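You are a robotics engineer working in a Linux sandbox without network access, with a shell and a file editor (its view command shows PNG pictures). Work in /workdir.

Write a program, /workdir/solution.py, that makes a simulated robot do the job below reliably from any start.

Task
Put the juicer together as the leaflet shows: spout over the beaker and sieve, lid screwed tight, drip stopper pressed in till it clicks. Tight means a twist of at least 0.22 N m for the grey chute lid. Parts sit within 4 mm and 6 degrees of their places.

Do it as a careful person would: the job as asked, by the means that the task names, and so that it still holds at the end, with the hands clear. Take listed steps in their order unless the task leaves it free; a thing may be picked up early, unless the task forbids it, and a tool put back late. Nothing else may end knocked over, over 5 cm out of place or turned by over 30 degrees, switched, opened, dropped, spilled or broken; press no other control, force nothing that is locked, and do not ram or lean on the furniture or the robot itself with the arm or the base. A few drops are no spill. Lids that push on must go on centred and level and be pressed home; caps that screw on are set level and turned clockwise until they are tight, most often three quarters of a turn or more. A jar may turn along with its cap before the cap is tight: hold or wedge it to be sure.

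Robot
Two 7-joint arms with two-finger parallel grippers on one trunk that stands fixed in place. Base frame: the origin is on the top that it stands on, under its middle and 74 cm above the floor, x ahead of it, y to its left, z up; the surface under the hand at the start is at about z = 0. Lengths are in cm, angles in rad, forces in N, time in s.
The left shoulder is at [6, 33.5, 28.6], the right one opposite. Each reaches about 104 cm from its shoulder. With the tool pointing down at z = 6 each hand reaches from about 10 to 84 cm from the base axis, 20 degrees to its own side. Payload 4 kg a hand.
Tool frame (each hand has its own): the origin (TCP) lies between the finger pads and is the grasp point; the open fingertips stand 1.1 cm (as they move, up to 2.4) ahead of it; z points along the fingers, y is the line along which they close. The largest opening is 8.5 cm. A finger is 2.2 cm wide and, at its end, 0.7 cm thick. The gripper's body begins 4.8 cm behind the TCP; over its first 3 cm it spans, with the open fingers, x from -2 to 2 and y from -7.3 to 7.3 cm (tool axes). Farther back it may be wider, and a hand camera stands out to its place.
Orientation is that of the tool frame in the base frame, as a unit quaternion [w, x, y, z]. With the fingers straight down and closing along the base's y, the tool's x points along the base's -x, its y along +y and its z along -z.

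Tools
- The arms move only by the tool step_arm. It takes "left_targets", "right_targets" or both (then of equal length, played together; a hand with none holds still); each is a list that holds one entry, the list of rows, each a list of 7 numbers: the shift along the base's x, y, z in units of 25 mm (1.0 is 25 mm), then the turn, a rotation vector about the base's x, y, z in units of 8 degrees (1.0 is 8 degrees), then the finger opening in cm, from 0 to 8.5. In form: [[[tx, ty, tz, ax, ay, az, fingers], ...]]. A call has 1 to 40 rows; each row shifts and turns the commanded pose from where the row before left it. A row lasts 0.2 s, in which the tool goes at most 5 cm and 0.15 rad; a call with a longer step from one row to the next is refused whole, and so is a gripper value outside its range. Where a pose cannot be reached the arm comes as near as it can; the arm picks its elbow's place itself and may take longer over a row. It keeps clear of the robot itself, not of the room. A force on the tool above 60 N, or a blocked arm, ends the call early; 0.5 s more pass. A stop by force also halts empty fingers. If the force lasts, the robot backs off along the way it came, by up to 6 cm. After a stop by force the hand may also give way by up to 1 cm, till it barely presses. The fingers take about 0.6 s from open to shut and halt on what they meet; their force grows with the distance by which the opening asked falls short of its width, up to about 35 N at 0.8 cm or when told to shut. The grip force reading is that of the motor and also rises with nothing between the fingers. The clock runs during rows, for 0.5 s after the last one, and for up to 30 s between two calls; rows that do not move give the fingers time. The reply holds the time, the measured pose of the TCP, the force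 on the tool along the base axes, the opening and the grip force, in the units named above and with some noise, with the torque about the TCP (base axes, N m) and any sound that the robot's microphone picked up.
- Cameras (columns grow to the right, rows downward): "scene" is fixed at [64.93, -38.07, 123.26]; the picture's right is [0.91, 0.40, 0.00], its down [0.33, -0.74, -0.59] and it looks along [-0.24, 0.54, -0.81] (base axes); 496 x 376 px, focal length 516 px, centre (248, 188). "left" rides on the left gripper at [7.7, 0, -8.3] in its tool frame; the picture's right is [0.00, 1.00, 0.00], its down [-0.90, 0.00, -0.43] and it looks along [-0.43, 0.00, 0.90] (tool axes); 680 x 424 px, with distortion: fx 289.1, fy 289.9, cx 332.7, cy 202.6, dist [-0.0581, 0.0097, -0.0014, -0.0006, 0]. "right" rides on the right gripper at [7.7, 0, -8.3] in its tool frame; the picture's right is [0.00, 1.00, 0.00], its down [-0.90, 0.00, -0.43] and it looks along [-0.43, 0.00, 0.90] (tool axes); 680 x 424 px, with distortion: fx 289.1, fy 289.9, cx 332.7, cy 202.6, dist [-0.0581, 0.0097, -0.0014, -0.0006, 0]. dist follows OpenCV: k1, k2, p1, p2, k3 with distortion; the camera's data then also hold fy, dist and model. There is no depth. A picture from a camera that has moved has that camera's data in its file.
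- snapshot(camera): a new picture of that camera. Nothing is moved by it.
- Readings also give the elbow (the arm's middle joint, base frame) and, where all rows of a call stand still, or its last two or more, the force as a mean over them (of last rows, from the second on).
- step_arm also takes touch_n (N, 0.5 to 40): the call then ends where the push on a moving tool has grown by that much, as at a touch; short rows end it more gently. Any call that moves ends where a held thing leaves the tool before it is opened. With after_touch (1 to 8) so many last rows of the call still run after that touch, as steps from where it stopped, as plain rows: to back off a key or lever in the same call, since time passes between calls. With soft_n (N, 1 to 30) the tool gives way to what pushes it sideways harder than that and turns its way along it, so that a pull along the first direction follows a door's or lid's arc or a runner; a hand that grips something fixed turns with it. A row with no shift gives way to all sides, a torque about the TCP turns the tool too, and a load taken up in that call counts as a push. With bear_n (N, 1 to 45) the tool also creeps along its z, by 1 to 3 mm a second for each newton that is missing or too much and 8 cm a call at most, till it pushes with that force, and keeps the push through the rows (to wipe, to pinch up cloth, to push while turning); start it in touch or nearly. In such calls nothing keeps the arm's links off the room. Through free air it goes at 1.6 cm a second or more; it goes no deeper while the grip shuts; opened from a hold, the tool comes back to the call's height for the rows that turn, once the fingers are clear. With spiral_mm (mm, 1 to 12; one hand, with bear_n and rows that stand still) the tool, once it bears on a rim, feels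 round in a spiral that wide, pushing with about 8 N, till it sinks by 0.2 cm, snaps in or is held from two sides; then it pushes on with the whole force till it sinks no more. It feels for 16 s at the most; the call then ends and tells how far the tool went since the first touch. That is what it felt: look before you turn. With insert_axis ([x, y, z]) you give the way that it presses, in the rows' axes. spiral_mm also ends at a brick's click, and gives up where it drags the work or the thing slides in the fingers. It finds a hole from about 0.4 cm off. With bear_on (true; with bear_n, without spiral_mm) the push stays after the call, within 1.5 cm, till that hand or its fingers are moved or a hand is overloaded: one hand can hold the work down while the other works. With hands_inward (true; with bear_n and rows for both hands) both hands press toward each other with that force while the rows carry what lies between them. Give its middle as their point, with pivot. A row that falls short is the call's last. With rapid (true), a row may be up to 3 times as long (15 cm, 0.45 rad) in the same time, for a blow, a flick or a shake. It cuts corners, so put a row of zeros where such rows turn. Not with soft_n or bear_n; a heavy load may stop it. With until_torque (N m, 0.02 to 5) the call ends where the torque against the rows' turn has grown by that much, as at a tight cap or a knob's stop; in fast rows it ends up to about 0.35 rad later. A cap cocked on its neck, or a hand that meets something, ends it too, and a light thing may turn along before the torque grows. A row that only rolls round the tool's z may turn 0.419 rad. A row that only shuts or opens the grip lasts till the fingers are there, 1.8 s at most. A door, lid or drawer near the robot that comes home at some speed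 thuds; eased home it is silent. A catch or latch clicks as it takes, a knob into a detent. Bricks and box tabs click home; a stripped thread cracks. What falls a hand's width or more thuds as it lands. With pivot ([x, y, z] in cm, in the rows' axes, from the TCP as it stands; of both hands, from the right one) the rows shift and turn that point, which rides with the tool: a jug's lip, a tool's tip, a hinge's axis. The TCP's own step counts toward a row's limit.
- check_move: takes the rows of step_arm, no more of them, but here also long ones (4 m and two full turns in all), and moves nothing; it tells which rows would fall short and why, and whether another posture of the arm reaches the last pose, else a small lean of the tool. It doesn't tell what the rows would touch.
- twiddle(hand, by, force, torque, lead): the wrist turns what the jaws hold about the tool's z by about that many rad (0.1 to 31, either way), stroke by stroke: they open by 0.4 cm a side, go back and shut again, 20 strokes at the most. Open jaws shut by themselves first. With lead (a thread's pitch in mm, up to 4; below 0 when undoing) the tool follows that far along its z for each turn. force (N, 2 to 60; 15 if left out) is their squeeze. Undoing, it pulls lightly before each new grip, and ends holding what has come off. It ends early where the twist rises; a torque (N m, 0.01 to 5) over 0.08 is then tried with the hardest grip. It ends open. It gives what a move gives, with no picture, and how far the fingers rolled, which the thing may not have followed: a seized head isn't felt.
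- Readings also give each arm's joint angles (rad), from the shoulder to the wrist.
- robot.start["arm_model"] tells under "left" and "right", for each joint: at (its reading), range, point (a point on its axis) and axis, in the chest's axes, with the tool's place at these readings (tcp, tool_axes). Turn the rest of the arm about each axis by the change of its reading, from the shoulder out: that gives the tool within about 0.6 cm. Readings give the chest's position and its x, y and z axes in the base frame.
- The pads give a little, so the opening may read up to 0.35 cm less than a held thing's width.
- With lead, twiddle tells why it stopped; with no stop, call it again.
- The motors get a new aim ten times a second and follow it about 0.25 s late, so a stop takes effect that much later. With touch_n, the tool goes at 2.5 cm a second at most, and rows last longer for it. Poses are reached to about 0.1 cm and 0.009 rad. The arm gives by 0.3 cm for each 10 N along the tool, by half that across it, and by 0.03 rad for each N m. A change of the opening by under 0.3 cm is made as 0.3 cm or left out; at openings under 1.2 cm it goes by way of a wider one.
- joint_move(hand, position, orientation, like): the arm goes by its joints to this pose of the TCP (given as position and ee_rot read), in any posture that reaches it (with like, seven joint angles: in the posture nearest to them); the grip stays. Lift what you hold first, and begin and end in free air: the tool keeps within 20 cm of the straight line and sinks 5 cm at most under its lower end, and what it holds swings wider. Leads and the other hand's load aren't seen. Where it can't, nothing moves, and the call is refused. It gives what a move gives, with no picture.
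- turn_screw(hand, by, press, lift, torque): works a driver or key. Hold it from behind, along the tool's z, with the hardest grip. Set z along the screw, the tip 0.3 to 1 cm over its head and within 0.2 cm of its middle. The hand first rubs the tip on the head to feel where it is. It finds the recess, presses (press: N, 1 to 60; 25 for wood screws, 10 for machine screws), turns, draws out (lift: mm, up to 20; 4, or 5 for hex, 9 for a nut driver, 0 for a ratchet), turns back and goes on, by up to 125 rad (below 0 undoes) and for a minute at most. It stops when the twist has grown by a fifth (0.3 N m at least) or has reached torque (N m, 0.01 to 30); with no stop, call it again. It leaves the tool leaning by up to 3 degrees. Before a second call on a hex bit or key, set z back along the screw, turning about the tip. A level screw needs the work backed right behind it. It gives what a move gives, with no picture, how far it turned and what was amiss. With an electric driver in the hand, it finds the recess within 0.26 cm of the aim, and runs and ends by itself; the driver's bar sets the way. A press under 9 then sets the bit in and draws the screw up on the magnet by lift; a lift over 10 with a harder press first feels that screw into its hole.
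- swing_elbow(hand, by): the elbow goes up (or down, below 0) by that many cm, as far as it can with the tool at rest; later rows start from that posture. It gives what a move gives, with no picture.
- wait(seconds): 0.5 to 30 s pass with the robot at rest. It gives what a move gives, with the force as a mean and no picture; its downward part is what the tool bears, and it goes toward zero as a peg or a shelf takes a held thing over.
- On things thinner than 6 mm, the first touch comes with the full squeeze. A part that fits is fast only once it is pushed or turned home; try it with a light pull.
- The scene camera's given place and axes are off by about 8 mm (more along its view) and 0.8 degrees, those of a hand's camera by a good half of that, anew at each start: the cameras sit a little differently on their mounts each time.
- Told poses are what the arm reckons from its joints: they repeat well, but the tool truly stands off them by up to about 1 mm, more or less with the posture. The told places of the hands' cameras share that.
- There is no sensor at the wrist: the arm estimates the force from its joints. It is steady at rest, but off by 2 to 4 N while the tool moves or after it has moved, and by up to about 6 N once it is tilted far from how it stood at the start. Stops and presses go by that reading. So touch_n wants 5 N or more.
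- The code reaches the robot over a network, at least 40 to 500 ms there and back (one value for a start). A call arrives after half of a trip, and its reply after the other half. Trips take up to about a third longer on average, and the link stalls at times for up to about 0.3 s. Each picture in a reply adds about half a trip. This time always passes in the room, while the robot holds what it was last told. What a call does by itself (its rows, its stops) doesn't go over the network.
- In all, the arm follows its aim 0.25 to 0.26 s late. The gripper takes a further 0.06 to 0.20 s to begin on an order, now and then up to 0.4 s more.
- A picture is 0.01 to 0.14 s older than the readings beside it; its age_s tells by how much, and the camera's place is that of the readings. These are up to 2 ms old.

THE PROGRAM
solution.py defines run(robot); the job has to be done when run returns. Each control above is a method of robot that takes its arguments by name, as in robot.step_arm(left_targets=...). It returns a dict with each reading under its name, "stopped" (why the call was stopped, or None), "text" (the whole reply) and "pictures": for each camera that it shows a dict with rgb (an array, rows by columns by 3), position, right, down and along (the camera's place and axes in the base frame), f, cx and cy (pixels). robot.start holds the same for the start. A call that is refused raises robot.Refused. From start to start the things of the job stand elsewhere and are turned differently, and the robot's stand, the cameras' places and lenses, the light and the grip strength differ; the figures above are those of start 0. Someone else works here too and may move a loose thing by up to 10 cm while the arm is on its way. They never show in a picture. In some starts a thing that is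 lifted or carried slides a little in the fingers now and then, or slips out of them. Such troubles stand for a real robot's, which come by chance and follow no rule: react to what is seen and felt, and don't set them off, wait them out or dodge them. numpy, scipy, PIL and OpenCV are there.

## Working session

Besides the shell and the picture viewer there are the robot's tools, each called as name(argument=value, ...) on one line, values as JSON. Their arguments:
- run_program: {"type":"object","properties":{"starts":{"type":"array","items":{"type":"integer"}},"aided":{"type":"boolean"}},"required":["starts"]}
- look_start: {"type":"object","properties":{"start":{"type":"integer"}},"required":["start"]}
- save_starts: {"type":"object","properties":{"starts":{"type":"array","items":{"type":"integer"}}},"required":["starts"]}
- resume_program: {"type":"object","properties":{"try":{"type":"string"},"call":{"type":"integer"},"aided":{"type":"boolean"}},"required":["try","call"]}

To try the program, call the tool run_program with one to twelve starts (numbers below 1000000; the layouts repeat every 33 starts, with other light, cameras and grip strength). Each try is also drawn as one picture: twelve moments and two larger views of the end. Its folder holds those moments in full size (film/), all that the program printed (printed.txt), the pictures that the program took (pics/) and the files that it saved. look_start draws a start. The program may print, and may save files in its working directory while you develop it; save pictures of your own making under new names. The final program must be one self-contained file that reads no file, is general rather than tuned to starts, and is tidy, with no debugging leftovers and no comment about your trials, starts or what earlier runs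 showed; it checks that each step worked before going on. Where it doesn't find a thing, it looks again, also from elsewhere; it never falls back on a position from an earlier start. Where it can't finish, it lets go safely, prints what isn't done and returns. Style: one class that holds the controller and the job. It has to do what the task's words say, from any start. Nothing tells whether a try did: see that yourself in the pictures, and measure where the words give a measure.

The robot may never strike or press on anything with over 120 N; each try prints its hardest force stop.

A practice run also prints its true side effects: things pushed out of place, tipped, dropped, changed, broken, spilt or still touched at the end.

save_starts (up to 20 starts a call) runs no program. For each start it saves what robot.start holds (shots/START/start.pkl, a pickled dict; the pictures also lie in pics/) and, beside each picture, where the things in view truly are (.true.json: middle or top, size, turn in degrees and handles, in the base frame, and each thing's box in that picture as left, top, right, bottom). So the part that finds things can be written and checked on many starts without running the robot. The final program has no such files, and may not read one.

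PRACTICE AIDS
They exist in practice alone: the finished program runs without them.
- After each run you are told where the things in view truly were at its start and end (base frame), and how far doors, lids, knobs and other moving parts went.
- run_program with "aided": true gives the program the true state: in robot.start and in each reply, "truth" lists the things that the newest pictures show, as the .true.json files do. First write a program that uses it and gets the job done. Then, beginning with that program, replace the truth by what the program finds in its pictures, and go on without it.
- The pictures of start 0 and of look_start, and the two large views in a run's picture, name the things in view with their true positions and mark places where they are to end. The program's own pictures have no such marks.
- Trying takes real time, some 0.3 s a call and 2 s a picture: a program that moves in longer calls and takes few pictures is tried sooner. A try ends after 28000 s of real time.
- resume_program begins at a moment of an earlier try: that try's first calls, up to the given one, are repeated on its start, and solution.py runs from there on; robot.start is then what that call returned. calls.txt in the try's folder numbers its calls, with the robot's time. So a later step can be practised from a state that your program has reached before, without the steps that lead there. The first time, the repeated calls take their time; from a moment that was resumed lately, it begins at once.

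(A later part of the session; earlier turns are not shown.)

```bash
cd /workdir && cat dev/arm.py dev/parts.py
```

```text
# ---------------------------------------------------------------- the arm

DOWN = np.diag([-1.0, 1.0, -1.0])
SHOULDER = np.array([6.0, 33.5, 28.6])
UPPER_ARM, FOREARM, WRIST = 42.1, 31.4, 31.0
LENS, SIGHT = np.array([7.7, 0.0, -8.3]), np.array([-0.43, 0.0, 0.903])
PARKED = pose((35, -25, 35), DOWN)
BOARD = 0.9
STANDOFF = 11.0
TILES = np.array([(x, y, BOARD) for x in range(11, 52, 6) for y in range(-13, 86, 6)])
SLIDES = np.array([(x, 0, z, 0, pitch, 0) for x in np.arange(-8, 9) * 0.14 for z in np.arange(-8, 9) * 0.14
                   for pitch in np.arange(-5, 6) * 0.05])


def tool_axes(yaw, lean=0.0):
    return turn(UP * math.radians(yaw)) @ turn([0, math.radians(lean), 0]) @ DOWN


def tips_at(point, axes, opening):
    """The tool pose that has the fingertips at the point."""
    return pose(point, axes) @ pose(-UP * fingertip(opening))


def viewpoint(target, distance, yaw, lean):
    """The tool pose from which its camera looks at the target."""
    axes = tool_axes(yaw, lean)
    return pose(np.asarray(target) - axes @ (LENS + distance * SIGHT), axes)


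def bearing(point):
    return math.degrees(math.atan2(point[1] - SHOULDER[1], point[0] - SHOULDER[0]))


def posture(tool):
    """With the left elbow up: the wrist's distance from the shoulder, and its bend and roll in degrees."""
    out = apply(tool, -UP * WRIST) - SHOULDER
    reach, side = np.linalg.norm(out), unit(np.cross(UP, out))
    cosine = (reach ** 2 + FOREARM ** 2 - UPPER_ARM ** 2) / (2 * reach * FOREARM)
    forearm = turn(side * math.acos(np.clip(cosine, -1, 1))) @ unit(out)
    hinge = np.cross(forearm, tool[:3, 2])
    hinge = hinge * math.copysign(1, hinge @ side) + 0.3 * side
    roll = math.degrees(math.atan2(hinge @ tool[:3, 0], hinge @ tool[:3, 1]))
    return reach, math.degrees(math.acos(np.clip(forearm @ tool[:3, 2], -1, 1))), (roll + 25) % 360 - 25


def arc(start, goal, roll, behind=WRIST):
    """Tool poses that swing the point so far behind the TCP round the shoulder and keep the roll within range."""
    points = np.array([apply(frame, -UP * behind) for frame in (start, goal)])
    yaws = [yaw_of(frame[:3, :3] @ DOWN) for frame in (start, goal)]
    ends = np.array([np.r_[np.linalg.norm((point - SHOULDER)[:2]), bearing(point), point[2], yaw,
                           rotvec(tool_axes(yaw).T @ frame[:3, :3])]
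                     for point, yaw, frame in zip(points, yaws, (start, goal))])
    swing = bearing(apply(goal, -UP * WRIST)) - bearing(apply(start, -UP * WRIST))
    rough = yaws[0] + swing + roll - posture(goal)[2]
    ends[1, 3] = rough + wrapped(yaws[1] - rough)
    change = ends[1] - ends[0]
    count = math.ceil(max(0.1, np.linalg.norm((goal - start)[:3, 3]) / 6, abs(change[3]) / 16,
                          np.linalg.norm(change[4:]) / 0.2))
    path = []
    for radius, angle, height, yaw, *lean in np.linspace(*ends, count + 1):
        point = apply(upright((*SHOULDER[:2], 0), angle), (radius, 0, height))
        path.append(pose(point, tool_axes(yaw) @ turn(lean)) @ pose(UP * behind))
    return path


def step_between(frame, other):
    """The shift in cm and the turn in rad from one pose to the other, in the base's axes."""
    return np.r_[(other - frame)[:3, 3], rotvec(other[:3, :3] @ frame[:3, :3].T)]


def apart(frame, other):
    """How far apart two poses are, a tenth of a radian counting as 1 cm."""
    return np.linalg.norm(step_between(frame, other) * (1, 1, 1, 10, 10, 10))


def row_of(step, opening):
    return [float(x) for x in (*step[:3] / 2.5, *np.degrees(step[3:]) / 8, opening)]


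def box_gaps(points, boxes):
    """Each point's distance from the nearest box, below 0 inside."""
    beyond = np.maximum(boxes[..., 0] - points[:, None], points[:, None] - boxes[..., 1])
    return (np.linalg.norm(np.maximum(beyond, 0), axis=2) + np.minimum(beyond.max(2), 0)).min(1)


def strain(tool, opening, obstacles, floor=BOARD):
    """How awkward a pose of the left hand is, by its joints and by the clouds of points that it comes near."""
    reach, bend, roll = posture(tool)
    total = ((roll - 160) / 110) ** 6 + ((roll - 170) / 150) ** 2
    boxes = np.reshape(gripper_boxes(opening) + [(4.5, 10.5, -2.5, 2.5, -12, -6)], (-1, 3, 2))
    corners = apply(tool, np.vstack([boxes[:, (0, 1, 2), corner] for corner in np.ndindex(2, 2, 2)]))
    excesses = ((25.8 - reach) * 2, reach - 68, (bend - 112) / 4,
                13 - np.linalg.norm((apply(tool, (8, 0, -9)) - SHOULDER)[:2]),
                np.minimum(10 - corners[:, 0], 28 - corners[:, 2]).max(),
                (floor + 0.2 - corners[:, 2].min()) * 12)
    total += np.exp(np.minimum(excesses, 20)).sum()
    boxes[:, 2, 0] = -40
    back = inverse(tool)
    for points in obstacles:
        local = apply(back, points)
        local = local[(np.abs(local[:, :2]) < 13).all(1) & (local[:, 2] < 5)]
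        if len(local):
            total += 10 * math.exp(-box_gaps(local, boxes).min() / 0.3)
    return total


def holds(name, lying):
    """The ways to take a part: the tool's pose in the part's frame, the width and a penalty."""
    step = LEAFLET[name]
    places = [(step.width, step.tip, around) for around in (range(0, 360, 90) if step.spins == 1 else (0,))]
    leans, pads = step.leans, [(0.0, 1.1)]
    if lying:
        places += [(*step.spare, 90)] if step.spare else []
        leans = range(-30, 31, 10) if step.wall else range(-110, 111, 10)
        pads += [] if step.wall else [(0.0, 0.55), (0.55, 0.55), (-0.55, 0.55)]
    for (width, tip, around), lean, (off, deep) in itertools.product(places, leans, pads):
        for side in (0, 180) if step.wall else (0,):
            pivot = upright((0, 0, 0), around) @ pose((0, step.wall, tip + 1.1), tool_axes(side, lean))
            penalty = (lean / (80 if lying else 20)) ** 2 + lean / 100 * (not lying) + abs(off) + 1.1 - deep
            yield Record(tool=pivot @ pose((off, 0, deep - fingertip(width))), width=width, penalty=penalty,
                         gap=min(8.5, width + 1.6))


# ---------------------------------------------------------------- the juicer

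def ring(inner, outer, low, high):
    return [(inner, low), (outer, low), (outer, high), (inner, high)]


def turned(*loops, step=0.3):
    return make_shape([(0, 0, loop) for loop in loops], step=step)


TUMBLER = turned([(0, 0), (2.58, 0), (2.9, 8.4), (2.69, 8.4), (2.42, 0.4), (0, 0.4)])

# Each shape has its origin in the middle of its foot; the spout and the beaker's ring lie toward -y.
SHAPES = {
    "base": make_shape(
        [(0, 0, [(0, 0), (6, 0), (6, 1.5), (5.65, 9.4), (5.5, 9.8), (5.1, 10), (0.5, 10), (0.5, 14.47),
                 (0.38, 14.6), (0, 14.6)]),
         (0, -10, ring(2.74, 3.14, 0.5, 1.02)), (0, 10, ring(2.74, 3.14, 0.5, 1.02))],
        [(-3.6, 3.6, 3.12, 3.6, 10, 10.62), (-3.6, 3.6, -3.6, -3.12, 10, 10.62),
         (3.12, 3.6, -3.6, 3.6, 10, 10.62), (-3.6, -3.12, -3.6, 3.6, 10, 10.62)]),
    "beaker": TUMBLER,
    "cup": TUMBLER,
    "sieve": turned([(0, 0), (2.05, 0), (2.35, 1.75), (2.95, 1.75), (2.95, 2.9), (2.65, 2.9), (2.65, 2.08),
                     (2.12, 2.08), (1.85, 0.1), (0, 0.1)]),
    "bowl": make_shape(
        [(0, 0, [(0.555, 0.8), (5.4, 0.8), (5.4, 6), (5.13, 6), (4.99, 5.84), (5, 1.17), (1.1, 1.17), (1.1, 2.2),
                 (0.555, 2.2)]),
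         (0, -8.6, ring(0.42, 0.845, 2.4, 3.34))],
        [(-0.97, 0.97, -9.65, -5.2, 1.3, 2.36), (-1.68, 1.68, 5.1, 8.0, 1.3, 3.33),
         (-1.68, 1.68, 8.6, 9.05, 1.3, 3.33), (1.22, 1.68, 8.0, 8.6, 1.3, 3.33), (-1.68, -1.22, 8.0, 8.6, 1.3, 3.33),
         (1.4, 1.68, 9.05, 10, 1.3, 2.9), (-1.68, -1.4, 9.05, 10, 1.3, 2.9)]),
    "gate": make_shape(boxes=[(-1.285, 1.285, -0.57, 0.57, 2.05, 3.55), (-1.13, 1.13, -0.21, 0.21, 0, 2.05)],
                       step=0.2),
    "stopper": turned([(0, 0), (0.38, 0), (0.38, 0.9), (0.85, 0.9), (0.85, 2.15), (0.78, 2.33), (0.6, 2.4), (0, 2.4)],
                      step=0.15),
    "seal": turned([(1.17, 0), (1.8, 0), (1.8, 1.28), (1.26, 1.28), (1.15, 1.15)], step=0.2),
    "wiper": turned(ring(4.42, 4.88, 4.8, 6), ring(4.42, 4.88, 0, 0.5)),
    "basket": turned([(1.9, 0), (3.25, 0), (4.05, 5), (4.23, 5), (4.24, 7), (3.82, 7), (3.82, 5), (3.03, 0.4),
                      (1.9, 0.3)]),
    "auger": turned([(0, 0), (1.98, 0), (1.98, 0.5), (2.34, 1), (2.34, 1.8), (1.8, 3.2), (1.2, 3.78), (0.8, 3.78),
                     (0.8, 5.66), (0.68, 5.8), (0, 5.8)], step=0.2),
    "lid": turned([(5.55, 0), (5.85, 0), (5.85, 3.6), (2.3, 3.6), (2.3, 8), (1.88, 8), (1.88, 3.3), (5.55, 3.3)]),
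    "hopper": turned([(2.45, 0), (2.7, 0), (2.7, 1.5), (4.3, 3.1), (4.3, 4.2), (4.05, 4.2), (4.05, 3.3), (2.42, 1.52),
                      (1.87, 1.5), (1.87, 1.25), (2.45, 1.25)]),
    "pusher": turned([(0, 0), (1.72, 0), (1.72, 4.6), (2.25, 4.6), (2.25, 5), (1.4, 5), (1.4, 8.45), (1.3, 8.7),
                      (1.05, 8.8), (0, 8.8)], step=0.25),
}


def part(host, seat, entry, width, tip, wall=0.0, spins=24, leans=(0,), push=0.4, play=0.25, shown=0.45, spare=None,
         stands=True):
    """A step of the leaflet.

    host, seat: what the part goes on, and where; entry: how far above the seat it first meets the host;
    width, tip: the gripped width and the fingertips' height on the part; wall: the radius of a pinched wall;
    spins: in how many turns about its axis it is the same; leans: the tool's usual leans, in degrees;
    push: how far below the seat it is aimed; play: how far above the seat it may be let go;
    shown: the share of its outline that must show on the seat; spare: width and tip of a crosswise grip, for when
    it lies; stands: whether it stays upright without a holder.
    """
    return Record(**locals())


LEAFLET = {
    "cup": part("base", (0, 10, 0.58), 0.5, 5.8, 6.9, leans=(0, 10, -10, 20, -20), spare=(5.6, 4.6)),
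    "beaker": part("base", (0, -10, 0.58), 0.5, 5.8, 6.9, leans=(0, 10, -10, 20, -20), spare=(5.6, 4.6)),
    "sieve": part("beaker", (0, 0, 6.65), 1.75, 5.9, 1.6, leans=(0, 10, -10, 20, -20)),
    "bowl": part("base", (0, 0, 10), 4.6, 0.52, 3.9, wall=5.14, spins=1),
    "gate": part("bowl", (0, 8.3, 1.6), 1.75, 1.2, 2.2, spins=2, leans=(0, 10, -10), push=0.0, spare=(2.57, 1.9),
                 stands=False),
    "stopper": part("bowl", (0, -8.6, 2.47), 0.9, 1.7, 1.1, push=0.0, play=0.12, shown=0.68, spare=(1.7, 0.75),
                    stands=False),
    "seal": part("bowl", (0, 0, 1.17), 1.0, 3.6, 0.28, leans=(4, -4), play=0.65, shown=0.7),
    "wiper": part("bowl", (0, 0, 1.17), 4.85, 0.6, 5.0, wall=4.58),
    "basket": part("bowl", (0, 0, 1.17), 6.0, 0.59, 6.1, wall=3.955),
    "auger": part("bowl", (0, 0, 2.45), 2.2, 1.6, 4.1, play=0.8, spare=(4.68, 0.5)),
    "lid": part("bowl", (0, 0, 5.2), 2.0, 4.6, 5.9, play=0.65),
    "hopper": part("lid", (0, 0, 6.75), 1.25, 0.4, 3.3, wall=4.1, play=0.6),
    "pusher": part("hopper", (0, 0, -3.1), 4.6, 2.8, 6.9, play=0.8, spare=(2.8, 5.9)),
}

# Tones, as against the middle tone of the room.
COLOURS = {
    "base": (0.08, -0.07, 0.0), "beaker": (0.72, -0.85, -0.8), "cup": (0.04, 0.08, -1.65), "sieve": (0.05, 0.01, 0.0),
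    "bowl": (0.0, 0.04, -0.14), "gate": (0.18, -0.8, -0.2), "stopper": (0.55, -0.6, -0.2), "seal": (0.82, -0.06, -0.4),
    "wiper": (-0.38, -0.45, -0.45), "basket": (0.06, 0.01, -0.8), "auger": (0.39, -0.33, -0.62),
    "lid": (0.01, 0.03, 0.0), "hopper": (0.09, -0.09, 0.18), "pusher": (0.06, 0.01, -1.0),
}

# Glossy walls mirror the board, so that only this much of their outline shows.
CLARITY = {"cup": 0.7, "beaker": 0.9}
```

```bash
cd /workdir && sed -n 225,300p dev/job2.py; cat dev/dbg2.py; cat dev/mk2.sh dev/log3.sh dev/sum.sh
```

```text
        x, shares = fit(lambda x: [(view, nudged(view.told, x[:6]), SHAPES["base"], place(x), []) for view in views],
                        [0.4] * 3 + [0.01] * 3 + [1, 1, 1, 0.05], (8, 6, 4, 2.5, 1.5, 1, 0.7, 0.7))
        if shares.min() < 0.5:
            raise Setback("it does not look the same from all sides")
        self.mount, self.where["base"] = x[:6], place(x)

    def take_stock(self, attempt):
        self.follow([PARKED], "right")
        views = self.survey(attempt)
        self.white = np.median(np.vstack([tones(view.smooth)[~blind(view)] for view in views]), 0)
        self.where, self.homes = {}, {}
        self.find_base(views)
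        self.calibrate()
        self.accept([guess for name in LEAFLET
                     for guess in self.guesses(views, name, standing_poses(SHAPES[name]), TILES, 0.1)])

    def look_round(self, point):
        """Pictures of a place from three sides."""
        views, others = [], self.obstacles()
        for roll in sorted((70, 160, 250), reverse=self.roll() > 160):
            tools = [viewpoint(point, distance, bearing(point) - roll, lean)
                     for distance in (30, 35, 41, 48) for lean in (0, 12)]
            clear = [tool for tool in tools if strain(shifted(tool, -3 * UP), 8.5, others) < 3]
            views += [self.look_from(tool) for tool in clear[:1]]
        return views

    def find(self, name, attempt):
        """Looks for a part, standing or fallen: round where it was last seen, on its seat, then everywhere."""
        shape, found = SHAPES[name], []
        if name in self.last_seen:
            point = self.last_seen[name] * (1, 1, 0) + UP * BOARD
            seat = self.seat(name) if LEAFLET[name].host in self.where else None
            near_seat = seat is not None and np.linalg.norm((point - seat[:3, 3])[:2]) < 7
            views = self.look_round(seat[:3, 3] if near_seat else point)
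            found += self.guesses(views, name, resting_poses(shape), TILES[np.linalg.norm(TILES - point, axis=1) < 15])
            if near_seat:
                poses = [pose((0, 0, 0), seat[:3, :3]) @ frame for frame in cocked_poses(shape)]
                levels = seat[:3, 3] + np.arange(0, LEAFLET[name].entry + 1, 0.7)[:, None] * UP
                found += self.guesses(views, name, poses, levels, tilt=0.12)
            self.accept(found, 0.55)
        if name not in self.where:
            self.accept(found + self.guesses(self.survey(attempt), name, resting_poses(shape), TILES))

    def confirm(self, name, views):
        """Makes sure that the part still is where it was seen, and measures it from near by."""
        frame, rise = self.where[name], 0.15
        over_board = (frame - self.where["base"])[2, 3]
        if tilt_of(frame) < 1 and abs(over_board) < 0.25 and name != "stopper":
            frame, rise = shifted(frame, -UP * over_board), 0.05
        frame, shares = self.refine(views, name, frame, 1.0, rise, 0.04 if tilt_of(frame) > 1 else 1e-4, 0.1)
        if shares.min() < 0.42 or self.evidence(views, name, frame, shares) < 0.33:
            raise Setback("it is no longer where it was")
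        self.where[name] = frame

    def sense_grip(self, fresh=False):
        """Looks how the held part lies in the fingers now; unless freshly taken, it may have slid or swung."""
        view, name = self.look(), self.held
        shape, camera, others = SHAPES[name], self.camera(view), self.blockers(name)
        pads = pose(UP * (fingertip(self.hold.width) - 0.8))
        curve = np.array([0, 0, 0, 0, 0, 1 / self.known_grip[1, 3] if LEAFLET[name].wall else 0])

        def grip(x):
            return nudged(pads, x + x[0] * curve) @ inverse(pads) @ self.known_grip

        def scene(x):
            return [(view, camera, shape, view.tool @ grip(x), others)]

        best, (share,) = fit(scene, (0.1, 0.08, 0.04, 0.005, 0.007, 0.01))
        moved, start = fresh, best
        if not fresh:
            scores = match(view, camera, shape, view.tool @ np.array([grip(x) for x in SLIDES]))
            for pitch, margin in ((0.007, 0.09), (0.1, 0.15)):
                rough = SLIDES[np.argmax(scores * (np.abs(SLIDES[:, 4]) < 3 * pitch))]
                fits = [fit(scene, (0.5, 0.1, 0.5, 0.015, pitch, 0.02), start=x) for x in (start, rough)]
                slid, (better,) = max(fits, key=lambda result: result[1])


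import pickle, time, builtins, traceback
np.set_printoptions(precision=3, suppress=True, linewidth=200)
LOG = []
def log(*a):
    if not LOG: LOG.append(open('log.txt', 'a'))
    builtins.print(*a, file=LOG[0], flush=True)
def print(*a):
    log('>>>', *a)
    if 'in place' not in str(a[0]): builtins.print(*a)
TRUE = dict(beaker='orange beaker', cup='black pulp cup', sieve='white sieve', bowl='grey juicing bowl', seal='red seal', wiper='green wiper ring', basket='strainer basket', auger='brown auger', hopper='cream hopper', pusher='black pusher', gate='yellow pulp gate', lid='grey chute lid', stopper='orange drip stopper', base='juicer base')
def fmt(F): return '%s tilt %.0f yaw %.0f' % (F[:3, 3].round(2), tilt_of(F), yaw_of(F))
class Spy:
    def __init__(s, r): s.r = r; s.start = r.start; s.Refused = r.Refused; s.n = 0; s.last = r.start; s.job = None; s.c0 = 0; s.slip = None; s.truth = {t['name']: t for t in r.start.get('truth') or []}; s.stamp = {}
    def true(s, n):
        t = s.truth.get(TRUE[n])
        return 'TRUE@%s %s yaw %s tilt %s z %s' % (s.stamp.get(TRUE[n]), t['centre'], t['yaw'], t['tilt'], t['foot_top_z']) if t else ''
    def inhand(s, n, fresh):
        t = s.truth.get(TRUE[n])
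        if not t: return ''
        c = apply(inverse(s.job.tool()), t['centre'])
        if fresh: s.c0 = c
        d = c - s.c0
        est = apply(s.job.tool() @ s.job.grip, (0, 0.1 * (n == 'bowl'), t['size'][2] / 2))
        return 'true %s tilt %d err %s%s' % (d.round(2), t['tilt'], (est - t['centre']).round(2), ' MOVED' * bool(np.linalg.norm(d) > 0.22))
    def __getattr__(s, k):
        def call(**kw):
            s.n += 1
            slip = s.slip if k == 'step_arm' else None
            if slip is not None:
                s.slip = None; rows = [list(r) for r in kw['left_targets'][0]]; at = max(0, min(slip, len(rows) - 3)); rows = rows[:at + 3]
                for r in rows[at:]: r[6] = min(8.5, s.job.hold.width + 1.5)
                kw = dict(left_targets=[rows]); log('   DROP', s.job.held, 'row', at)
            o = getattr(s.r, k)(**kw)
            if slip is not None: o = dict(o, stopped='the held thing left the tool')
            for t in o.get('truth') or []: s.truth[t['name']] = t; s.stamp[t['name']] = s.n
            if k == 'snapshot':
                cam = kw['camera']; p = dict(o['pictures'][cam]); j = s.job
                p['tool'] = j.tool(cam); p['opening'] = min(8.5, s.last[cam + '_opening'])
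                p['truth'] = o.get('truth'); p['camera'] = cam
                p['state'] = {a: b for a, b in vars(j).items() if a not in ('robot', 'reading')}
                p['rgb'] = cv2.imencode('.png', p['rgb'])[1]
                pickle.dump(p, open('v%03d.pkl' % s.n, 'wb'))
                log('  [%d] snap %s' % (s.n, cam))
            elif 'time' in o and k != 'check_move':
                s.last = o; h = 'right' if 'right_targets' in kw or kw.get('hand') == 'right' else 'left'
                R = Rotation.from_quat(np.roll(o[h + '_ee_rot'], -1)).as_matrix() @ DOWN
                extra = [l for l in o['text'].split('\n') if not l.startswith(('time', 'left', 'right_', 'right joints', 'chest', 'stopped in'))]
                log('  [%d] %.0fs %s%s %s' % (s.n, o['time'], h[0], '' if k == 'step_arm' else k, {a: b for a, b in kw.items() if 'targets' not in a and a != 'hand'} or ''), o[h + '_position'], 'yaw %.1f tilt %.1f' % (yaw_of(R), tilt_of(R)), 'F', o[h + '_ft_force'], 'g', o[h + '_opening'], o[h + '_finger_force'], 'j', ' '.join('%.1f' % a for a in o[h + '_joint angles']), 'el %.0f' % ((np.array(o['left_elbow']) - SHOULDER) @ unit(np.cross(UP, np.array(o['left_position']) - WRIST * Rotation.from_quat(np.roll(o['left_ee_rot'], -1)).as_matrix()[:, 2] - SHOULDER))), extra or '', (o['stopped'] or '')[:150])
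            else:
                log('  [%d] %s %s' % (s.n, k, o['text']))
            return o
        return call
class Dev(Job):
    drops = {}
    slips = {}
    lean = 0.0
    quiet = False
    def refine(s, views, name, frame, *a):
        F, sh = Job.refine(s, views, name, frame, *a)
        if not Dev.quiet: log('   fit', name, 'moved', (F - frame)[:3, 3].round(2), fmt(F), sh.round(2))
        return F, sh
    def guesses(s, views, name, *a, **k):
        Dev.quiet = True; t = time.time(); G = Job.guesses(s, views, name, *a, **k); Dev.quiet = False
        log('   guesses', name, '%.0fs' % (time.time() - t), ' | '.join('%.2f %s t%.0f' % (g[0], apply(g[2], SHAPES[name].middle).round(1), tilt_of(g[2])) for g in sorted(G, key=lambda g: -g[0])[:4]), s.robot.true(name))
        return G
    def sense_grip(s, fresh=False):
        before = s.known_grip; v = Job.sense_grip(s, fresh); d = step_between(before, s.grip)
        c = apply(s.grip, SHAPES[s.held].middle) - apply(before, SHAPES[s.held].middle)
        log('   grip', s.held, c.round(2), np.degrees(d[3:]).round(1), 'SLID' * (s.known_grip is not before and not fresh), 'above %.2f' % s.above_seat(s.held), s.robot.inhand(s.held, fresh))
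        return v
    def plan(s, name, target):
        a, b, h = Job.plan(s, name, target); o = s.obstacles(name)
        log(name, 'plan', 'w', h.width, 'pen %.2f' % h.penalty, 'take %.2f' % strain(a @ h.tool, h.gap, o), fmt(a @ h.tool @ pose((0, 0, 0), DOWN)), 'put %.2f' % strain(b @ h.tool, h.width + .8, o), fmt(b @ h.tool @ pose((0, 0, 0), DOWN)))
        return a, b, h
    def is_seated(s, name, play):
        ok = Job.is_seated(s, name, play); e = inverse(s.seat(name)) @ s.where[name]
        if np.linalg.norm(e[:3, 3]) < 6: log('   RESULT', name, ok, fmt(e), s.robot.true(name))
        return ok
    def travel(s, goal, jaws=None):
        if s.held in Dev.slips: s.robot.slip = Dev.slips.pop(s.held)
        if s.held in Dev.drops:
            f = Dev.drops.pop(s.held); follow = s.follow
            def dropping(path, **k):
                del s.follow
                n = max(2, int(len(path) * f)); follow(path[:n] + [path[n - 1] @ pose((0, 0, 0), turn((0, Dev.lean, 0)))]); path[n - 1] = s.tool(); log('   DROP', s.held, fmt(s.where[s.held]))
                follow([shifted(path[n - 1], (path[min(n, len(path) - 1)] - path[n - 1])[:3, 3] * 0.3)], jaws=min(8.5, s.hold.width + 1.0), rest=2)
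                s.note_fall(); raise Setback('dropped on purpose')
            s.follow = dropping
        Job.travel(s, goal, jaws)
    doubt = ()
    def put_on(s, name, attempt):
        Job.put_on(s, name, attempt)
        if name in Dev.doubt: Dev.doubt.remove(name); raise Setback('doubted on purpose')
def next_case():
    import os, fcntl
    with open('/tmp/cases.txt', 'r+') as f:
        fcntl.flock(f, fcntl.LOCK_EX); L = f.read().split('\n'); f.seek(0); f.truncate(); f.write('\n'.join(L[1:]))
    builtins.print('CASE', L[0]); log('CASE', L[0]); exec(L[0])
def restore(job, path):
    vars(job).update(pickle.load(open('/workdir/runs/' + path, 'rb'))['state'])
def run(robot):
    spy = Spy(robot); job = Dev(spy); spy.job = job
    try: exec(SCRIPT, dict(globals(), job=job, spy=spy, robot=robot))
    except Exception: builtins.print(traceback.format_exc()[-1500:])
    log('END', *['\n  %s %s' % (n, spy.true(n)) for n in LEAFLET])
def seal_case(job, spy, offset, height, tilt=(0, 0, 0)):
    job.where['seal'], end, hold = job.plan('seal', job.seat('seal'))
    job.fetch('seal', hold); job.rise(3, speed=1); job.travel(job.carrying(end, 4.4)); job.sense_grip()
    if offset is None:
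        job.follow([job.carrying(end, 1.9)], speed=0.4); job.set_jaws(0); job.sense_grip()
        job.follow([job.carrying(end, 0)], speed=0.3, touch_n=7); job.follow([], rest=5, bear_n=35); job.sense_grip()
    else:
        job.follow([job.carrying(shifted(end, np.r_[offset, 0]) @ pose((0, 0, 0), turn(tilt)), 4.4), job.carrying(shifted(end, np.r_[offset, 0]) @ pose((0, 0, 0), turn(tilt)), height)], speed=0.4)
    job.release(); job.rise(7); job.look(); log('LET GO', spy.true('seal'), spy.true('bowl'))
    job.forget('seal'); job.undone = {'seal'}; job.run(); log('FINAL', spy.true('seal'), spy.true('bowl'))
def only(job, path, *names):
    restore(job, path); job.jaws['left'] = job.reading['left_opening']; job.undone = set(names)
    next_case(); job.run()
def stepwise(job, spy, name):
    job.find(name, 0)
    job.where[name], target, hold = job.plan(name, job.homes[name]); job.fetch(name, hold); job.rise(3, speed=1)
    path = arc(job.tool(), job.carrying(target, 3), job.roll())
    for f in path:
        f[2, 3] = max(f[2, 3], 10.3)
        job.follow([f]); job.sense_grip(); log('    lowest %.1f' % apply(job.where[name], SHAPES[name].edges[:, 0])[:, 2].min(), spy.true(name))
#!/bin/bash
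# mk2.sh [script]: with a script, the logging wrapper is added
cd /workdir; cat dev/geom.py dev/vis.py dev/search.py dev/parts.py dev/arm.py dev/job2.py > solution.py
if [ -n "$1" ]; then cat dev/dbg2.py >> solution.py; python3 -c "import sys; print('SCRIPT =', repr(sys.argv[1]))" "$1" >> solution.py; fi
python3 -c "exec(open('solution.py').read())"
#!/bin/bash
grep -v "\] snap \|^  [a-z]* *TRUE\|^  [a-z]* $" /workdir/runs/$1/log.txt | sed 's/stopped in row \([0-9]*\) (\(left\|right\) hand): the force on the tool changed by as much as was asked[^[]*/TOUCH /; s/ j -\?[0-9].* el -\?[0-9]*//; s/; the commanded pose is now the measured one//; s/, .insert_axis.: \[0, 0, -1\]//' | cut -c1-${2:-230}
#!/bin/bash
# sum.sh RUN [width]: only the lines that tell of trouble and recovery
./log3.sh $1 ${2:-190} | awk '/DROP|slipped/{on=1} /in place/{if(on)print; on=0} on' | grep "DROP\|guesses\|plan\|>>>\|force\|SLID\|RESULT.*False\|fall short"
```

```bash
cd /workdir && cat dev/geom.py dev/vis.py dev/search.py dev/tools.py; ls runs 2>/dev/null | tail; ls
```

```text
import itertools
import math
import re
from functools import partial
from types import SimpleNamespace as Record

import cv2
import numpy as np
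from scipy.spatial.transform import Rotation

UP = np.array([0.0, 0.0, 1.0])


# ---------------------------------------------------------------- poses

def turn(vector):
    return Rotation.from_rotvec(vector).as_matrix()


def rotvec(matrix):
    return Rotation.from_matrix(matrix[:3, :3]).as_rotvec()


def pose(position, rotation=None):
    out = np.eye(4)
    out[:3, 3] = position
    if rotation is not None:
        out[:3, :3] = rotation
    return out


def upright(position, yaw=0.0):
    return pose(position, turn(UP * math.radians(yaw)))


def inverse(frame):
    return pose(-frame[:3, 3] @ frame[:3, :3], frame[:3, :3].T)


def apply(frame, points):
    return np.asarray(points, float) @ frame[:3, :3].T + frame[:3, 3]


def nudged(frame, step):
    """The frame shifted by step[:3] and turned by step[3:], both in its own axes."""
    return frame @ pose(step[:3], turn(step[3:6]))


def shifted(frame, shift):
    return pose(frame[:3, 3] + shift, frame[:3, :3])


def unit(vectors):
    return vectors / (np.linalg.norm(vectors, axis=-1, keepdims=True) + 1e-12)


def yaw_of(frame):
    return math.degrees(math.atan2(frame[1, 0] - frame[0, 1], frame[0, 0] + frame[1, 1]))


def tilt_of(frame):
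    return math.degrees(math.acos(min(1.0, max(-1.0, frame[2, 2]))))


def wrapped(angle):
    return (angle + 180.0) % 360.0 - 180.0


# ---------------------------------------------------------------- shapes

def make_shape(lathes=(), boxes=(), step=0.3):
    """A solid of turned profiles (x, y, closed loop of (r, z)) and boxes, with its edges sampled."""
    cones, edges = [], []
    for x, y, loop in lathes:
        loop = np.array(loop, float)
        sides = unit(np.roll(loop, -1, 0) - loop)
        for i, (r, z) in enumerate(loop):
            r1, z1 = loop[(i + 1) % len(loop)]
            if max(r, r1) > 0:
                cones.append((x, y, r, z, r1, z1 + 1e-3 * (z1 == z)))
            if r > 0:
                count = max(20, int(2 * math.pi * r / step))
                angle = np.arange(count) * 2 * math.pi / count
                out = np.stack([np.cos(angle), np.sin(angle), 0 * angle], 1)
                normals = [dz * out - dr * UP for dr, dz in (sides[i - 1], sides[i])]
                edges.append(np.stack([out * r + (x, y, z), np.cross(UP, out), *normals], 1))
    axes = np.eye(3)
    for box in np.reshape(boxes, (-1, 3, 2)):
        for a, b, c in ((0, 1, 2), (1, 2, 0), (2, 0, 1)):
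            count = max(2, int((box[a, 1] - box[a, 0]) / step * 1.5))
            run = np.linspace(*box[a], count + 2)[1:-1, None] * axes[a]
            for i, j in ((0, 0), (0, 1), (1, 0), (1, 1)):
                points = run + box[b, i] * axes[b] + box[c, j] * axes[c]
                edges.append(np.stack(np.broadcast_arrays(
                    points, axes[a], axes[b] * (2 * i - 1), axes[c] * (2 * j - 1)), 1))
    edges = np.concatenate(edges)
    low, high = edges[:, 0].min(0), edges[:, 0].max(0)
    return Record(cones=np.reshape(cones, (-1, 6)), boxes=np.reshape(boxes, (-1, 3, 2)), edges=edges,
                  middle=(low + high) / 2, reach=np.linalg.norm(high - low) / 2, top=high[2], step=step,
                  is_round=not len(boxes))


def first_hit(shape, origins, rays):
    """How far along each ray the shape is met (inf where it is missed), in the shape's frame."""
    best = np.full(len(rays), np.inf)
    origins = np.broadcast_to(origins, rays.shape)
    near = np.linalg.norm(np.cross(shape.middle - origins, rays), axis=1) < shape.reach
    o, d = origins[near, None], rays[near, None]
    found = np.full(len(o), np.inf)
    with np.errstate(divide="ignore", invalid="ignore"):
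        if len(shape.cones):
            x, y, r0, z0, r1, z1 = shape.cones.T
            slope = (r1 - r0) / (z1 - z0)
            ox, oy, radius, grow = o[..., 0] - x, o[..., 1] - y, r0 + slope * (o[..., 2] - z0), slope * d[..., 2]
            a = d[..., 0] ** 2 + d[..., 1] ** 2 - grow ** 2
            b = ox * d[..., 0] + oy * d[..., 1] - radius * grow
            root = np.sqrt(b * b - a * (ox * ox + oy * oy - radius * radius))
            for t in ((-b - root) / a, (-b + root) / a):
                along = (o[..., 2] + t * d[..., 2] - z0) / (z1 - z0)
                found = np.minimum(found, np.where((t > 0) & (along >= 0) & (along <= 1), t, np.inf).min(1))
        if len(shape.boxes):
            t = (shape.boxes - o[..., None]) / d[..., None]
            enter, leave = t.min(3).max(2), t.max(3).min(2)
            found = np.minimum(found, np.where((enter < leave) & (leave > 0), np.maximum(enter, 0), np.inf).min(1))
    best[near] = found
    return best


def outline(shape, eye):
    """Points and tangents of the edges that an eye sees, and which of them are contours."""
    points, tangents, first, second = shape.edges.transpose(1, 0, 2)
    sees_first, sees_second = ((eye - points) * first).sum(1) > 0, ((eye - points) * second).sum(1) > 0
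    contour = sees_first != sees_second
    keep = contour | (sees_first & ((first * second).sum(1) < 0.6))
    points, tangents, contour = [points[keep]], [tangents[keep]], [contour[keep]]
    for x, y, r0, z0, r1, z1 in shape.cones:
        count = int(math.hypot(r1 - r0, z1 - z0) / shape.step * 1.5)
        cosine = (r0 - (r1 - r0) / (z1 - z0) * (z0 - eye[2])) / (math.hypot(eye[0] - x, eye[1] - y) + 1e-9)
        if count and abs(cosine) < 0.95:
            for side in (-1, 1):
                angle = math.atan2(eye[1] - y, eye[0] - x) + side * math.acos(cosine)
                out = np.array([math.cos(angle), math.sin(angle), 0.0])
                start, run = out * r0 + (x, y, z0), out * (r1 - r0) + UP * (z1 - z0)
                points.append(start + np.linspace(0, 1, count + 2)[1:-1, None] * run)
                tangents.append(np.tile(unit(run), (count, 1)))
                contour.append(np.ones(count, bool))
    points, tangents, contour = map(np.concatenate, (points, tangents, contour))
    rays = unit(eye - points)
    lifted = points + 0.06 * rays
    free = np.isinf(first_hit(shape, lifted, rays))
    return points[free], tangents[free], contour[free]


# ---------------------------------------------------------------- pictures

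CHANCE = 0.25


def fingertip(opening):
    """How far the fingertips stand ahead of the TCP."""
    return 5.715 * math.sqrt(1 - (opening / 11.43 - 0.085) ** 2) - 3.25


def gripper_boxes(opening):
    """Fingers, links, body and camera as boxes in the tool frame."""
    inner, tip = opening / 2, fingertip(opening)
    finger = [(1.1, inner, inner + 0.75, tip - 0.7, tip),
              (1.1, inner, inner + 1.45, tip - 4.2, tip - 0.7),
              (1.9, inner, inner + 3.1, tip - 5.8, tip - 4.2),
              (1.9, 0.5, 5.0 + inner / 2, -7.0, tip - 5.8),
              (1.9, 0.5, 7.3, -10.0, -7.0)]
    boxes = [(-x, x, *sorted((side * y0, side * y1)), z0, z1) for x, y0, y1, z0, z1 in finger for side in (-1, 1)]
    return boxes + [(-2.0, 2.0, -4.0, 4.0, -8.0, -4.8), (-6.0, 4.5, -4.5, 4.5, -26.0, -8.0)]


def make_view(picture, tool, opening):
    rgb = picture["rgb"].astype(np.float32)
    axes = Rotation.from_matrix(np.array([picture[k] for k in ("right", "down", "along")]).T).as_matrix()
    return Record(rgb=rgb, smooth=cv2.GaussianBlur(rgb, (0, 0), 0.7), told=pose(picture["position"], axes),
                  focal=np.array([picture["f"], picture.get("fy", picture["f"])]),
                  centre=np.array([picture["cx"], picture["cy"]]), dist=picture.get("dist", np.zeros(5)),
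                  tool=tool, hand=make_shape(boxes=gripper_boxes(opening), step=9.0), edges=None)


def project(view, points):
    """Pixels of points given in the camera's frame."""
    depth = np.maximum(points[..., 2], 0.5)
    x, y = points[..., 0] / depth, points[..., 1] / depth
    k1, k2, p1, p2, k3 = view.dist
    r2 = np.minimum(x * x + y * y, 4.0)
    radial = 1 + r2 * (k1 + r2 * (k2 + r2 * k3))
    return np.stack([x * radial + 2 * p1 * x * y + p2 * (r2 + 2 * x * x),
                     y * radial + p1 * (r2 + 2 * y * y) + 2 * p2 * x * y], -1) * view.focal + view.centre


def within(view, pixels, margin=5):
    return ((pixels > margin) & (pixels < np.array(view.rgb.shape[1::-1]) - margin)).all(-1)


def sample(image, pixels, mode=cv2.INTER_LINEAR):
    pixels = pixels.astype(np.float32)
    return cv2.remap(image, pixels[..., 0], pixels[..., 1], mode, borderMode=cv2.BORDER_REPLICATE)


def unhidden(points, eye, blockers):
    """Which points an eye sees past the blockers, each a (shape, frame)."""
    free = np.ones(len(points), bool)
    for shape, frame in blockers:
        back = inverse(frame)
        origin = apply(back, eye)
        rays = apply(back, points) - origin
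        length = np.linalg.norm(rays, axis=1)
        free &= first_hit(shape, origin, rays / length[:, None]) > length - 0.15
    return free


def seen_outline(view, camera, shape, frame, blockers):
    """The shape's visible edge points (own frame), their pixels and their normals in the picture."""
    points, tangents, contour = outline(shape, apply(inverse(frame), camera[:3, 3]))
    local = inverse(camera) @ frame
    pixels = project(view, apply(local, points))
    keep = within(view, pixels) & unhidden(apply(frame, points), camera[:3, 3], [(view.hand, view.tool)] + blockers)
    along = unit(project(view, apply(local, points + 0.01 * tangents)) - pixels)
    return points[keep], pixels[keep], along[keep, ::-1] * (1, -1), contour[keep]


def edge_offsets(view, pixels, normals, width, count=5):
    """The strongest edges along each normal: their offsets in pixels and strengths from 0 to 1."""
    steps = np.arange(-width - 1.5, width + 1.6, 0.5)
    line = pixels[:, None] + steps[:, None] * normals[:, None]
    along = normals[:, None, ::-1] * (1, -1)
    colour = sum(sample(view.smooth, line + k * along, cv2.INTER_CUBIC) for k in (-1.3, 0, 1.3)) / 3
    colour = np.sqrt(np.maximum(colour, 0) + 12) * 22
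    slope = np.linalg.norm(colour[:, 2:] - colour[:, :-2], axis=2)
    before, here, after = slope[:, :-2], slope[:, 1:-1], slope[:, 2:]
    strength = np.where((here > before) & (here >= after), here ** 2 / (here ** 2 + 36), 0)
    offset = steps[2:-2] + 0.25 * np.clip((before - after) / (before - 2 * here + after - 1e-6), -1, 1)
    order = np.argsort(-strength, 1)[:, :count]
    return np.take_along_axis(offset, order, 1), np.take_along_axis(strength, order, 1)


def fit(scene, sigma, spreads=(4, 2.5, 1.5, 1.0, 0.7), start=None):
    """Fits unknowns with the given prior spread so that modelled edges lie on pictured ones.

    scene(x) lists (view, camera, shape, frame, blockers). Returns x and each entry's share of matched contour.
    """
    sigma = np.asarray(sigma, float)
    x = np.zeros(len(sigma)) if start is None else np.array(start, float)
    shares = np.zeros(len(scene(x)))
    for spread in spreads:
        trials = [scene(x + 1e-4 * step) for step in np.eye(len(x))]
        rows = []
        for i, (view, camera, shape, frame, blockers) in enumerate(scene(x)):
            points, pixels, normals, contour = seen_outline(view, camera, shape, frame, blockers)
            if len(points) < 12:
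                continue
            moved = [project(view, apply(inverse(t[i][1]) @ t[i][3], points)) for t in trials]
            slopes = ((np.array(moved) - pixels) * normals).sum(2).T / 1e-4
            weights = np.where(contour, 1.0, 0.6) * min(1.0, 60 / len(points))
            rows.append((slopes, *edge_offsets(view, pixels, normals, 2 + 2.5 * spread), weights,
                         np.full(len(points), i), contour))
        if not rows:
            break
        slopes, offsets, strengths, weights, owner, contour = map(np.concatenate, zip(*rows))
        step = np.zeros(len(x))
        for _ in range(8):
            votes = strengths * np.exp(-0.5 * ((offsets - (slopes @ step)[:, None]) / spread) ** 2)
            votes *= (weights / (votes.sum(1) + 0.3) / max(spread, 0.7) ** 2)[:, None]
            normal = slopes.T @ (slopes * votes.sum(1)[:, None]) + np.diag(sigma ** -2)
            step = np.linalg.solve(normal, slopes.T @ (votes * offsets).sum(1) - x / sigma ** 2)
        x += step
        matched = (strengths * np.exp(-0.5 * ((offsets - (slopes @ step)[:, None]) / 0.9) ** 2)).max(1)
        shares = np.bincount(owner, matched * contour, len(shares)) / (np.bincount(owner, contour, len(shares)) + 1e-9)
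    return x, shares


def tones(rgb):
    """Colours as logarithms: red over green, blue over green, and brightness."""
    logs = np.log(np.maximum(rgb, 0) + 12.0)
    return np.stack([logs[..., 0] - logs[..., 1], logs[..., 2] - logs[..., 1], logs.mean(-1)], -1)


def likeness(seen, colour):
    """From 0 to 1, how like the colour the white-balanced tones are."""
    spread = 0.07 + 0.25 * math.hypot(*colour[:2]) + 0.02 * colour[2] ** 2
    return np.exp(-0.5 * (((seen - colour) / (spread, spread, 0.55)) ** 2).sum(-1))


def surface(shape, eye):
    """Up to 40 points spread over the side of the shape that an eye sees."""
    ahead = unit(shape.middle - eye)
    side = unit(np.cross(ahead, (0.3, 0.5, 0.1)))
    grid = np.mgrid[-1:1:15j, -1:1:15j].reshape(2, -1).T * shape.reach * 0.8
    rays = unit(shape.middle + grid @ (side, np.cross(ahead, side)) - eye)
    hits = first_hit(shape, eye, rays)
    met = np.isfinite(hits)
    return thinned(eye + rays[met] * hits[met, None], 40)


def thinned(items, count):
    return items[np.linspace(0, len(items) - 1, min(len(items), count)).astype(int)]


def edge_map(view):
    """For eight directions, how clearly each pixel lies on an edge across that direction."""
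    if view.edges is None:
        colour = np.sqrt(np.maximum(view.smooth, 0) + 12) * 22
        across, down = (cv2.Sobel(colour, -1, *order, scale=0.125) for order in ((1, 0), (0, 1)))
        slopes = np.array([np.linalg.norm(across * math.cos(a) + down * math.sin(a), axis=2)
                           for a in np.arange(8) * math.pi / 8])
        clear = np.maximum(slopes - np.roll(slopes, 4, 0), 0) ** 2
        view.edges = np.array([cv2.GaussianBlur(cv2.dilate(x, None), (0, 0), 0.7) for x in clear / (clear + 25)])
        view.edges[:, blind(view)] = CHANCE
    return view.edges


def blind(view):
    """The pixels that show nothing of the room: the gripper and the picture's border."""
    height, width = view.rgb.shape[:2]
    pixels = np.mgrid[0:height:4, 0:width:4][::-1].transpose(1, 2, 0) + 1.5
    lens = np.array([(view.focal[0], 0, view.centre[0]), (0, view.focal[1], view.centre[1]), (0, 0, 1)])
    flat = cv2.undistortPoints(pixels.reshape(-1, 1, 2), lens, np.array(view.dist, float))[:, 0]
    local = inverse(view.tool) @ view.told
    hits = first_hit(view.hand, local[:3, 3], unit(np.c_[flat, np.ones(len(flat))]) @ local[:3, :3].T)
    mask = cv2.resize(np.uint8(np.isfinite(hits)).reshape(pixels.shape[:2]), (width, height)) > 0
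    mask[[0, -1]] = mask[:, [0, -1]] = True
    return mask


def pixels_of(view, local, points):
    """Row and column of each point in each of the poses, which are given in the camera's frame."""
    pixels = project(view, np.float32(points @ local[:, :3, :3].transpose(0, 2, 1) + local[:, None, :3, 3]))
    return tuple(np.clip(np.round(pixels[..., ::-1]), 0, np.array(view.rgb.shape[:2]) - 1).astype(int).transpose(2, 0, 1))


def match(view, camera, shape, frames):
    """How well the outline lies on pictured edges in each of these poses, which must be much alike."""
    local = inverse(camera) @ frames
    middle = local[len(local) // 2]
    points, tangents, contour = (thinned(items, 130) for items in outline(shape, inverse(middle)[:3, 3]))
    weights = np.where(contour, 1.0, 0.5)
    along = project(view, apply(middle, points + 0.01 * tangents)) - project(view, apply(middle, points))
    layer = (np.round(np.arctan2(along[:, 1], along[:, 0]) * 8 / math.pi).astype(int) + 4) % 8
    return edge_map(view)[(layer, *pixels_of(view, local, points))] @ weights / weights.sum()


def overlap(one, other):
    """Whether one (shape, frame) stands over the other."""
    for (shape, frame), (below, place) in ((one, other), (other, one)):
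        back = inverse(place)
        points = apply(back, apply(frame, thinned(shape.edges[:, 0], 80)) + 40 * UP)
        if np.isfinite(first_hit(below, points, np.tile(-back[:3, 2], (len(points), 1)))).mean() > 0.25:
            return True
    return False


def standing_poses(shape):
    return [upright((0, 0, 0), yaw) for yaw in range(0, 1 if shape.is_round else 360, 24)]


def cocked_poses(shape):
    """The shape upright, and tilted about its middle to all sides."""
    tilts = [np.zeros(3)] + [apply(upright((0, 0, 0), yaw), (tilt, 0, 0))
                             for tilt, step in ((0.22, 60), (0.45, 36)) for yaw in range(0, 360, step)]
    return [pose(shape.middle, turn(tilt)) @ pose(-shape.middle) for tilt in tilts]


def centre_of_mass(shape):
    x, y, r0, z0, r1, z1 = shape.cones.T
    volumes = np.r_[(r0 * r0 + r0 * r1 + r1 * r1) * (z1 - z0) * math.pi / 3, np.diff(shape.boxes).prod((1, 2))]
    return volumes @ np.vstack([np.c_[x, y, (z0 + z1) / 2], shape.boxes.mean(2)]) / volumes.sum()


def resting_poses(shape):
    """The ways in which the shape can stand or lie over the origin, on a level top at height 0."""
    centre, poses = centre_of_mass(shape), []
    for around in (0,) if shape.is_round else (0, 90):
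        turns = [turn((0, a, 0)) @ turn(UP * math.radians(around)) for a in np.radians(np.arange(360))]
        heights = np.array([((centre - shape.edges[:, 0]) @ rotation[2]).max() for rotation in turns])
        for a in range(1, 180) if around else range(181):
            if heights[a] <= heights[np.arange(a - 6, a + 7)].min():
                resting = pose(UP * heights[a] - turns[a] @ centre, turns[a])
                yaws = (0,) if shape.is_round and a in (0, 180) else range(0, 360, 20)
                poses += [upright((0, 0, 0), yaw) @ resting for yaw in yaws]
    return poses


def candidates(views, shape, colour, poses, centres, step, count=6):
    """The likeliest places of a shape in any of the poses, within 3 cm of the centres.

    views: (view, camera, white-balanced tones) each.
    """
    side = np.arange(-round(3 / step), round(3 / step) + 1) * step
    offsets = np.array([(x, y, 0) for x in side for y in side])
    paints = [np.where(blind(view), 0.0, likeness(seen, colour)) for view, _, seen in views]
    found = []
    for centre in centres:
        watching = [(view, camera, paint) for (view, camera, _), paint in zip(views, paints)
                    if within(view, project(view, apply(inverse(camera), centre)), -15)]
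        for frame in poses if watching else ():
            frames = np.tile(shifted(frame, centre), (len(offsets), 1, 1))
            frames[:, :3, 3] += offsets
            shares = []
            for view, camera, paint in watching:
                points = surface(shape, apply(inverse(shifted(frame, centre)), camera[:3, 3]))
                shares.append(paint[pixels_of(view, inverse(camera) @ frames, points)].sum(1) / max(1, len(points)))
            if np.max(shares) < 0.15:
                break
            scores = sum((match(view, camera, shape, frames) - CHANCE) * np.sqrt(share)
                         for (view, camera, _), share in zip(watching, shares)) / math.sqrt(len(watching))
            found.append((scores.max(), frames[scores.argmax()]))
    best = []
    for _, frame in sorted(found, key=lambda entry: -entry[0]):
        near = [np.linalg.norm(apply(frame, shape.middle) - apply(other, shape.middle)) < 1.5 for other in best]
        alike = [np.linalg.norm(rotvec(inverse(other) @ frame)) < 0.6 for other in best]
        if len(best) < count and sum(near) < 3 and not np.logical_and(near, alike).any():
            best.append(frame)
    return best
import pickle, glob, sys
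for f in ('geom','vis'): exec(open(f'/workdir/dev/{f}.py').read())
def qpose(p,q): return pose(p,Rotation.from_quat([q[1],q[2],q[3],q[0]]).as_matrix())
def loadv(f,h='left'):
    p=pickle.load(open(f,'rb')); v=make_view(p,qpose(p[h+'_position'],p[h+'_ee_rot']),p[h+'_opening']); v.name=f.split('/')[-1][:-4]; v.raw=p; return v
def tile(v,camera,items,size=480,blockers=[],label=''):
    U=[];C=[]
    for sh,F in items:
        P,uv,n,con=seen_outline(v,camera,sh,F,blockers); U.append(uv); C.append(con)
    uv=np.concatenate(U); con=np.concatenate(C)
    if len(uv)<3: return cv2.resize(np.uint8(v.rgb[:,:,::-1]),(size,size))
    m=(uv.min(0)+uv.max(0))/2; k=size/((uv.max(0)-uv.min(0)).max()*1.1+6)
    M=np.array([[k,0,size/2-k*m[0]],[0,k,size/2-k*m[1]]])
    im=cv2.warpAffine(np.uint8(v.rgb[:,:,::-1]),M,(size,size),flags=cv2.INTER_CUBIC)
    for q,cc in zip(uv@M[:,:2].T+M[:,2],con): cv2.circle(im,tuple(int(round(a*16)) for a in q),13,(255,0,255) if cc else (255,200,0),-1,cv2.LINE_AA,4)
    cv2.putText(im,'%s %s %.1fpx/cm'%(getattr(v,'name',''),label,abs(k)*289/np.linalg.norm(camera[:3,3]-apply(items[0][1],items[0][0].middle))),(3,12),0,.45,(0,255,255)); return im
def sheet(t,cols,out='/workdir/pics/a.png'):
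    t=list(t)
    while len(t)%cols: t.append(t[0]*0)
    cv2.imwrite(out,np.vstack([np.hstack(t[i:i+cols]) for i in range(0,len(t),cols)]))
np.set_printoptions(precision=3,suppress=True,linewidth=170)
a_=math.radians(25.5)
LENS=pose((7.644,-.061,-8.3),np.array([[0,1,0],[-math.cos(a_),0,-math.sin(a_)],[-math.sin(a_),0,math.cos(a_)]]).T)
def loadv(f,h='left',g=8.5):
    p=pickle.load(open(f,'rb')); v=make_view(p,None,p.get('opening',g)); v.tool=p['tool'] if 'tool' in p else v.told@inverse(LENS); v.name=f.split('/')[-1][:-4]; v.raw=p; return v
exec(open('/workdir/dev/parts.py').read())
def loadv(f,g=8.5):
    p=pickle.load(open(f,'rb'))
    if p['rgb'].ndim<3: p['rgb']=cv2.imdecode(p['rgb'],1)
    v=make_view(p,None,p.get('opening',g)); v.tool=p['tool'] if 'tool' in p else v.told@inverse(LENS); v.name=f.split('/')[-1][:-4]; v.raw=p
    v.state=p.get('state'); v.cam=nudged(v.told,v.state['mount']) if v.state else v.told
    return v
def crop(v,point,size=480,half=3.0,cam=None):
    cam=v.cam if cam is None else cam
    l=apply(inverse(cam),point); m=project(v,l); k=size/(2*half*289/l[2])
    M=np.array([[k,0,size/2-k*m[0]],[0,k,size/2-k*m[1]]])
    im=cv2.warpAffine(np.uint8(v.rgb[:,:,::-1]),M,(size,size),flags=cv2.INTER_CUBIC)
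    cv2.putText(im,v.name,(3,12),0,.45,(0,255,255)); return im,M
def over(v,im,M,shape,F,blockers=[],cam=None,col=None):
    P,uv,n,con=seen_outline(v,v.cam if cam is None else cam,shape,F,blockers)
    for q,cc in zip(uv@M[:,:2].T+M[:,2],con): cv2.circle(im,tuple(int(round(a*16)) for a in q),13,col or ((255,0,255) if cc else (255,200,0)),-1,cv2.LINE_AA,4)
    return im
042_start142
043_start136
044_start136
045_start136
046_start143
046_start144
046_start145
046_start146
046_start147
046_start148
dev
log.txt
pics
runs
shots
solution.py
start0
```

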